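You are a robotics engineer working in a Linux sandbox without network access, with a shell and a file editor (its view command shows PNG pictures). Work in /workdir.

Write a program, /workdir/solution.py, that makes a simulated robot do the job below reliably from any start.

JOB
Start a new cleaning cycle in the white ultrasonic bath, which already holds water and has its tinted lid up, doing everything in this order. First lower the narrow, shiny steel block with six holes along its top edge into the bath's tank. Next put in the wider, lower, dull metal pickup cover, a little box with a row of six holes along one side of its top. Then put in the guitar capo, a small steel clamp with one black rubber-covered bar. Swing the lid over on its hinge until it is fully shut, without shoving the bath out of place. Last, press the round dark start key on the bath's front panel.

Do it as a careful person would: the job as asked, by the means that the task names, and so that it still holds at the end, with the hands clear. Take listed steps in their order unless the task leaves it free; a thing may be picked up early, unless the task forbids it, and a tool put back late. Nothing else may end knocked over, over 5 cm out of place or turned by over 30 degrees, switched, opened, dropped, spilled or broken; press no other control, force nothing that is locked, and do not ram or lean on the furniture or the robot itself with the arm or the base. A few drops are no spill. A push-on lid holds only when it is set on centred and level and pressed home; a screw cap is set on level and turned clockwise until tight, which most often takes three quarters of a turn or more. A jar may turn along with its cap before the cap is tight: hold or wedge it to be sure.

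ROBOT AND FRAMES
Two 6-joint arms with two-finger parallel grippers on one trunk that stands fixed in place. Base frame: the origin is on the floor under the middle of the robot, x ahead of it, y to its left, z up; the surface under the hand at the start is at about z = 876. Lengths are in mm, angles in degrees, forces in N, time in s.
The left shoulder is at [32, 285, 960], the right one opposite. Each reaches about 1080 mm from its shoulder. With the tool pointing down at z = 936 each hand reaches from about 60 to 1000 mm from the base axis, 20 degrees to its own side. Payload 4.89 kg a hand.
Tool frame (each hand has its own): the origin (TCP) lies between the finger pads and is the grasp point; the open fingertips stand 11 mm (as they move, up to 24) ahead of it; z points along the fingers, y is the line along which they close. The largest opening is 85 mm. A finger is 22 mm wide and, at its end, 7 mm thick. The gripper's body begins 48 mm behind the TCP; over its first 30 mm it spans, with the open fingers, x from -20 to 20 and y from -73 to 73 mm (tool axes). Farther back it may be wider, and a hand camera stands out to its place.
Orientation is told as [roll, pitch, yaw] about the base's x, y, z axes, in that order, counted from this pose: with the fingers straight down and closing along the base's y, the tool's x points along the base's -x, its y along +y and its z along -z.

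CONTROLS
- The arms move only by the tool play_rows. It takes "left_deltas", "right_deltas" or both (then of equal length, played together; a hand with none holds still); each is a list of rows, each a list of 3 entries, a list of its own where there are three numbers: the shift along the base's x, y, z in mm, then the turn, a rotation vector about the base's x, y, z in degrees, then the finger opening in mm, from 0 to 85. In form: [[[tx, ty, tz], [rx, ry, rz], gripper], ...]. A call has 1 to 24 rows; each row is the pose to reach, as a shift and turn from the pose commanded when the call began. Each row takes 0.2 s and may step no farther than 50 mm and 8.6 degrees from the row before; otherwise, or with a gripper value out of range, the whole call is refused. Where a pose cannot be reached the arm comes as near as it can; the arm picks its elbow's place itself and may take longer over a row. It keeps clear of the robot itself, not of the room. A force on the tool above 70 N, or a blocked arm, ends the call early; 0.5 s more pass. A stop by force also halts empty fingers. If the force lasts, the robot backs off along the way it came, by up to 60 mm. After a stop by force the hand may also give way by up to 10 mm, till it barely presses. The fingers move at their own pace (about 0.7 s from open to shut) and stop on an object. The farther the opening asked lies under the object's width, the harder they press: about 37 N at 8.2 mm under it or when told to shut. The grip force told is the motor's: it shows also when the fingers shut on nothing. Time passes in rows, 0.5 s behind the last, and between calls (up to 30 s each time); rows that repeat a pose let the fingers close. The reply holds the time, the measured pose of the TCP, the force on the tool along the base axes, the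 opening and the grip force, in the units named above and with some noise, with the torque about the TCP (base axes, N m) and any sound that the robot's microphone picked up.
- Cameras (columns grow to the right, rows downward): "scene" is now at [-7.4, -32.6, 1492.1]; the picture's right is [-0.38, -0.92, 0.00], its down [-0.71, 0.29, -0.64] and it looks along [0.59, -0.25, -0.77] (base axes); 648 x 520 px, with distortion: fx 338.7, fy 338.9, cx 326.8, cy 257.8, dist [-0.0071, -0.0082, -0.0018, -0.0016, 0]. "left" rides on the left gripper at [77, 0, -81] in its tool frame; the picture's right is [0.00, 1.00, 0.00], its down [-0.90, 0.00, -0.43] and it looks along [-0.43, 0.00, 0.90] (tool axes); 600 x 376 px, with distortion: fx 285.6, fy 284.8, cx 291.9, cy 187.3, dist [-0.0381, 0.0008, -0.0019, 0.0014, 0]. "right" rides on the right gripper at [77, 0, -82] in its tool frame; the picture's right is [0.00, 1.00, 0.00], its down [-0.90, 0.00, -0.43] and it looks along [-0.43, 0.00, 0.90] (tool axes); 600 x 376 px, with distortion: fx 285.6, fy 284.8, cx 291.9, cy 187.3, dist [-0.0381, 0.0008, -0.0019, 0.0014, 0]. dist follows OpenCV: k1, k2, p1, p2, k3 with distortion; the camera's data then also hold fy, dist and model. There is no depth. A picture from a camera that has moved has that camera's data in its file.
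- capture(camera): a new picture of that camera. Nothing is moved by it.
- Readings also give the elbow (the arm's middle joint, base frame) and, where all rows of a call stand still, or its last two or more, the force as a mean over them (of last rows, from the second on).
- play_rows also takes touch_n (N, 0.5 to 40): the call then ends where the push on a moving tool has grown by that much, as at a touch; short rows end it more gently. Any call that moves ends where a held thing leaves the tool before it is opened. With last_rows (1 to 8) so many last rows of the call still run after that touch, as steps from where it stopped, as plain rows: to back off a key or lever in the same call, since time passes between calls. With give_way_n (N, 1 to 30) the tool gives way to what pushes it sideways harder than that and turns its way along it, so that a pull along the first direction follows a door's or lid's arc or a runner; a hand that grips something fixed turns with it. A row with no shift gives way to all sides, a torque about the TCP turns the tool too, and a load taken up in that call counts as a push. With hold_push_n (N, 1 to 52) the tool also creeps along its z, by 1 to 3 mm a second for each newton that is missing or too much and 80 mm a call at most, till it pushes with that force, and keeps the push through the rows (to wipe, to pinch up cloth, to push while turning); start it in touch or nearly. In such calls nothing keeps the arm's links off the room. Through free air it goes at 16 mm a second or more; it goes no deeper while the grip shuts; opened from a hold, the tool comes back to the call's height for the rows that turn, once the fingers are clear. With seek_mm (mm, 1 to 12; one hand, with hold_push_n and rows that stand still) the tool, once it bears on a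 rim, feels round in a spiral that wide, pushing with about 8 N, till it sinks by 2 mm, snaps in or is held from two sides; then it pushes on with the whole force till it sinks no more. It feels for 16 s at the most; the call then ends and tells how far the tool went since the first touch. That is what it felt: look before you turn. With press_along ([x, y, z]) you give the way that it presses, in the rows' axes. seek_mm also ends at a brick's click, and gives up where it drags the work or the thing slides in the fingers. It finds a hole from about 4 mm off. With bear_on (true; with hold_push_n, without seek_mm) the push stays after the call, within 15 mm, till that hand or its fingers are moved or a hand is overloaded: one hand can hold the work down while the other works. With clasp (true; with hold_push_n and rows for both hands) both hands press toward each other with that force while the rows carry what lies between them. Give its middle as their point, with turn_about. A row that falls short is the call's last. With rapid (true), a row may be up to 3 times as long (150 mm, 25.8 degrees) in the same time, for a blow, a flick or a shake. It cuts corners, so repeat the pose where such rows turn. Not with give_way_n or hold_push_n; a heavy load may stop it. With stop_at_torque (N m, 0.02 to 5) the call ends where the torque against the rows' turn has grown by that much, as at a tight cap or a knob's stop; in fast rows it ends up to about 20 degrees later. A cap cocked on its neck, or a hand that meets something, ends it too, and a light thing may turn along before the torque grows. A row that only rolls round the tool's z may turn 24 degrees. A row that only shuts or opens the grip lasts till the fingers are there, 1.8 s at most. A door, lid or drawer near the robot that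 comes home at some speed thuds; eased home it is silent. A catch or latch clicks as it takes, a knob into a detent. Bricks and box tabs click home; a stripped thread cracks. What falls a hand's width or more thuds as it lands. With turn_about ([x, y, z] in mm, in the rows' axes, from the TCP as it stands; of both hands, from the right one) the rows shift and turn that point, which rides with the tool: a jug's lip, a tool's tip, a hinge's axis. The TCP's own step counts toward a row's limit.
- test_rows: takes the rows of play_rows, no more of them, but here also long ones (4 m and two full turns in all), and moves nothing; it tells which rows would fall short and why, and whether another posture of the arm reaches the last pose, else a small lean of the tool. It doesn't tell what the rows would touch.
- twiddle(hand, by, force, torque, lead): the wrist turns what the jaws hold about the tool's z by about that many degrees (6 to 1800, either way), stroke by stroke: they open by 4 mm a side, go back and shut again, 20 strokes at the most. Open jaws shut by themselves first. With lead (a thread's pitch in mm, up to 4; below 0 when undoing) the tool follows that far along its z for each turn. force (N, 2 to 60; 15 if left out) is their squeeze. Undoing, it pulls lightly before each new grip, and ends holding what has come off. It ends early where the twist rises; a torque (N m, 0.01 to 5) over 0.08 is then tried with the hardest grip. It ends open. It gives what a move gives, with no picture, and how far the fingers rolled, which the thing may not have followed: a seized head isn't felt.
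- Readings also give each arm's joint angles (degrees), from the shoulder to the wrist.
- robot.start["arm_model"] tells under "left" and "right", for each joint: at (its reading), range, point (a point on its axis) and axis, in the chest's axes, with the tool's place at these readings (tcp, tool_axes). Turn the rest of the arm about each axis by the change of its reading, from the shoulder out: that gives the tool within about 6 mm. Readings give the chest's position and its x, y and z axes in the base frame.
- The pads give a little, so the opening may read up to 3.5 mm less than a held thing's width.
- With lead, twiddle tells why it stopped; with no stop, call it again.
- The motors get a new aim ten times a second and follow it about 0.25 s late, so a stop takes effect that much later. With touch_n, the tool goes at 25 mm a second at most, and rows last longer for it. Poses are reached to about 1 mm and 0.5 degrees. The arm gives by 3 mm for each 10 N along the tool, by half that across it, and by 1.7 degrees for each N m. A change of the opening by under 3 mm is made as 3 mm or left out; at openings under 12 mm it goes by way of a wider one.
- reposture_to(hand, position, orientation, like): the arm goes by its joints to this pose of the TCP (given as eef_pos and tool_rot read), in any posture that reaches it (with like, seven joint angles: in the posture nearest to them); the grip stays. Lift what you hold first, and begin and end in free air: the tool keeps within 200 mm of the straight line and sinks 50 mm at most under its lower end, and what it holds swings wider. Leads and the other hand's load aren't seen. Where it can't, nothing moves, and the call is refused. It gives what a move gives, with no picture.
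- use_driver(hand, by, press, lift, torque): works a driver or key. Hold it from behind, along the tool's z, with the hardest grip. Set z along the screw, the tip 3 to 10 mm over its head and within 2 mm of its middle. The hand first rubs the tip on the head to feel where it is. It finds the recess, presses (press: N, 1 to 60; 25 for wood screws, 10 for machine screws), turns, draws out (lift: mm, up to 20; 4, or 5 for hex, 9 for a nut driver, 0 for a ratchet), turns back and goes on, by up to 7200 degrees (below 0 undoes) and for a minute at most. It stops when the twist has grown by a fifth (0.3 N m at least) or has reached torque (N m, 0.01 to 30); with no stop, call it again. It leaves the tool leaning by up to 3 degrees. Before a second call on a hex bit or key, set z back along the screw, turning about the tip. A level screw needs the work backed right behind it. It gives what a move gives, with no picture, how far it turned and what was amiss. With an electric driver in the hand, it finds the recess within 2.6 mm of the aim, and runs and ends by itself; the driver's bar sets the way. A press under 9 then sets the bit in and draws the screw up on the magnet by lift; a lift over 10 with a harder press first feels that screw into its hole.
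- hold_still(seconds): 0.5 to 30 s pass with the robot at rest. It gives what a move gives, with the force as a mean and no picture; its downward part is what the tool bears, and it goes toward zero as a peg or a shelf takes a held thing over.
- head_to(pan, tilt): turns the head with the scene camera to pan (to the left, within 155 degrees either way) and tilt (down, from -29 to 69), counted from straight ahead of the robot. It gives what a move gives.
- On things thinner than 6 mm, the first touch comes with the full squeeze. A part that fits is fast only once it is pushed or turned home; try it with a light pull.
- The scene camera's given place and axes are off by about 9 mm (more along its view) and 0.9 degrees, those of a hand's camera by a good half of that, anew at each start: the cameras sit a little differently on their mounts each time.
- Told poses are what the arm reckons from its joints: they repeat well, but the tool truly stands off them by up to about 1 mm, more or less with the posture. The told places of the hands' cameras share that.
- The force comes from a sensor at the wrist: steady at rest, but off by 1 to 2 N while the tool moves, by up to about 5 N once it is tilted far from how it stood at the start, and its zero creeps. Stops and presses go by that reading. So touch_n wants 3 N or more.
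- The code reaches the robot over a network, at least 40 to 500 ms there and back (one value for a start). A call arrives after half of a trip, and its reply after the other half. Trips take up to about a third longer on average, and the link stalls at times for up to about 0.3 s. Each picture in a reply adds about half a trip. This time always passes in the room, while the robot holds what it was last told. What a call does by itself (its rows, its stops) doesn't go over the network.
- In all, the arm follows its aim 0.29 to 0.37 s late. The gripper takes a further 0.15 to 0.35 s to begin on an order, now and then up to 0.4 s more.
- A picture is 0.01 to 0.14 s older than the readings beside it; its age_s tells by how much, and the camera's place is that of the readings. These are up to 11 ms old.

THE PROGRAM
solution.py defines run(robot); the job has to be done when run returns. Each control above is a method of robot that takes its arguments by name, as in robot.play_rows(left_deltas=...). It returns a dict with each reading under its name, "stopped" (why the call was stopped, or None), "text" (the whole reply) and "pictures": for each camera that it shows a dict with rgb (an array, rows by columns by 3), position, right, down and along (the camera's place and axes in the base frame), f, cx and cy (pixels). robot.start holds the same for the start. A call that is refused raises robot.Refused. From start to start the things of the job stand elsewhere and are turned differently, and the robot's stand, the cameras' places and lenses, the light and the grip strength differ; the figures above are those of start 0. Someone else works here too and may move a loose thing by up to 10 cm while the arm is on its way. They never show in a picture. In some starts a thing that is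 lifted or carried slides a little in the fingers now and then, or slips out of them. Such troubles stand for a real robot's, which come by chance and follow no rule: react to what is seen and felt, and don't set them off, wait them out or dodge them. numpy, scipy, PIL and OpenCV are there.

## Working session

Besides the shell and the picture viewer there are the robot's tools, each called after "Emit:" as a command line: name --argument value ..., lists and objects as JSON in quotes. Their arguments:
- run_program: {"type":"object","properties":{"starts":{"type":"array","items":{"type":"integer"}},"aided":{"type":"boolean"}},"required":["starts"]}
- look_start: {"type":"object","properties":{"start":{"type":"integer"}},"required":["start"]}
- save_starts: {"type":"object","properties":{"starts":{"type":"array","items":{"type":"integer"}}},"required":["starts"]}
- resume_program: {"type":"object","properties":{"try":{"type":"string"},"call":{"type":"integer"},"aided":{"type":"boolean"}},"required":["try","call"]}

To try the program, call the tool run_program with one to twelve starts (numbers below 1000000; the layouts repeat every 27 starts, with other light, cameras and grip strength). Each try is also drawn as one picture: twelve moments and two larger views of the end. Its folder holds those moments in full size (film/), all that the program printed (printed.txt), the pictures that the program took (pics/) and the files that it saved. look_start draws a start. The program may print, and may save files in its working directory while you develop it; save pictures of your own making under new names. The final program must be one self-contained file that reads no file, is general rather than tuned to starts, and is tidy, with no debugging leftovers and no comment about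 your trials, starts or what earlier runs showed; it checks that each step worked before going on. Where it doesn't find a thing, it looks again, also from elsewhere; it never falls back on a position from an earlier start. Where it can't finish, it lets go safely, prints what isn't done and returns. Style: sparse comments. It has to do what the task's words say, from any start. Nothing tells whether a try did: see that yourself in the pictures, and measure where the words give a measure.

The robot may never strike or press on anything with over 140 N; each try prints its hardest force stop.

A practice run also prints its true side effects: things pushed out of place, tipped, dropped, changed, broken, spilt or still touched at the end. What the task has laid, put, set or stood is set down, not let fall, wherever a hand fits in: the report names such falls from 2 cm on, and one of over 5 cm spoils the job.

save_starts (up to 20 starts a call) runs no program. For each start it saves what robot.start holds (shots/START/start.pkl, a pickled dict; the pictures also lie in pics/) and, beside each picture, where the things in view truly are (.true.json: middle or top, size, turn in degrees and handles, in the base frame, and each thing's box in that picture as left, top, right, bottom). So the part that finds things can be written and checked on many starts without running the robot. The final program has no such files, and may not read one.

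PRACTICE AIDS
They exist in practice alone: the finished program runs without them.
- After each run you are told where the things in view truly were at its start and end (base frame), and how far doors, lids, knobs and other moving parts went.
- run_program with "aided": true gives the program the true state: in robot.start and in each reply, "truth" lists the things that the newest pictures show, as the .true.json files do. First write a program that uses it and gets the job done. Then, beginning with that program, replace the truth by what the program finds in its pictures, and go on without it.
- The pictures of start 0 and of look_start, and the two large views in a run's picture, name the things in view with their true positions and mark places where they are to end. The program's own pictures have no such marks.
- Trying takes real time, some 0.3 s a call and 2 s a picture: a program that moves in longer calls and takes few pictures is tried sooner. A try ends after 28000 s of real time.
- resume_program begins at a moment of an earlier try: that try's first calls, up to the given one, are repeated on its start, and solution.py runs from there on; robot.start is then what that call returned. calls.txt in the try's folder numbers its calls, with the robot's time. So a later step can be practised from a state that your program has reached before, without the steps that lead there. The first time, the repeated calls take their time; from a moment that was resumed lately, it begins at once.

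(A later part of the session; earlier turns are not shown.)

View /tmp/a.jpg

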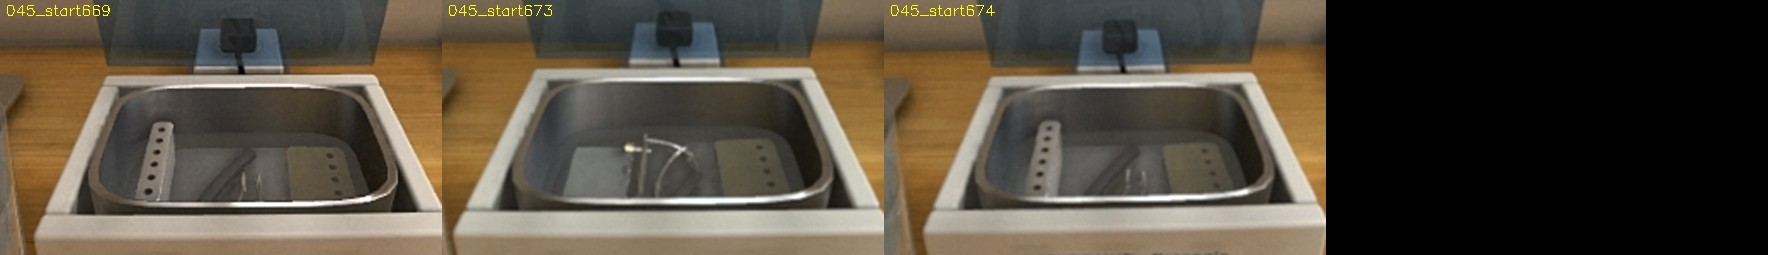

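View /workdir/runs/045_start673/film.png

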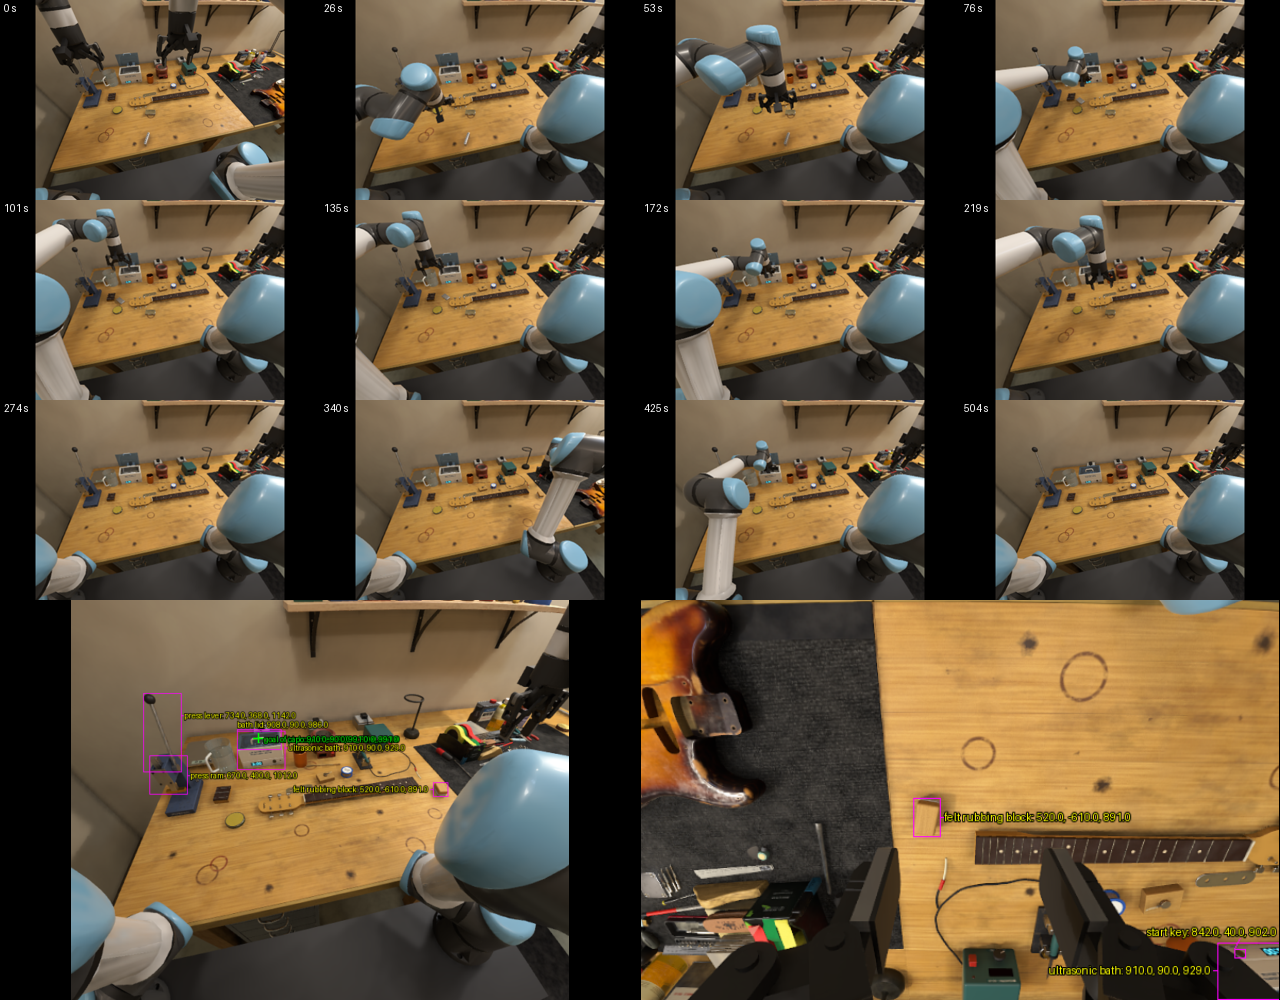

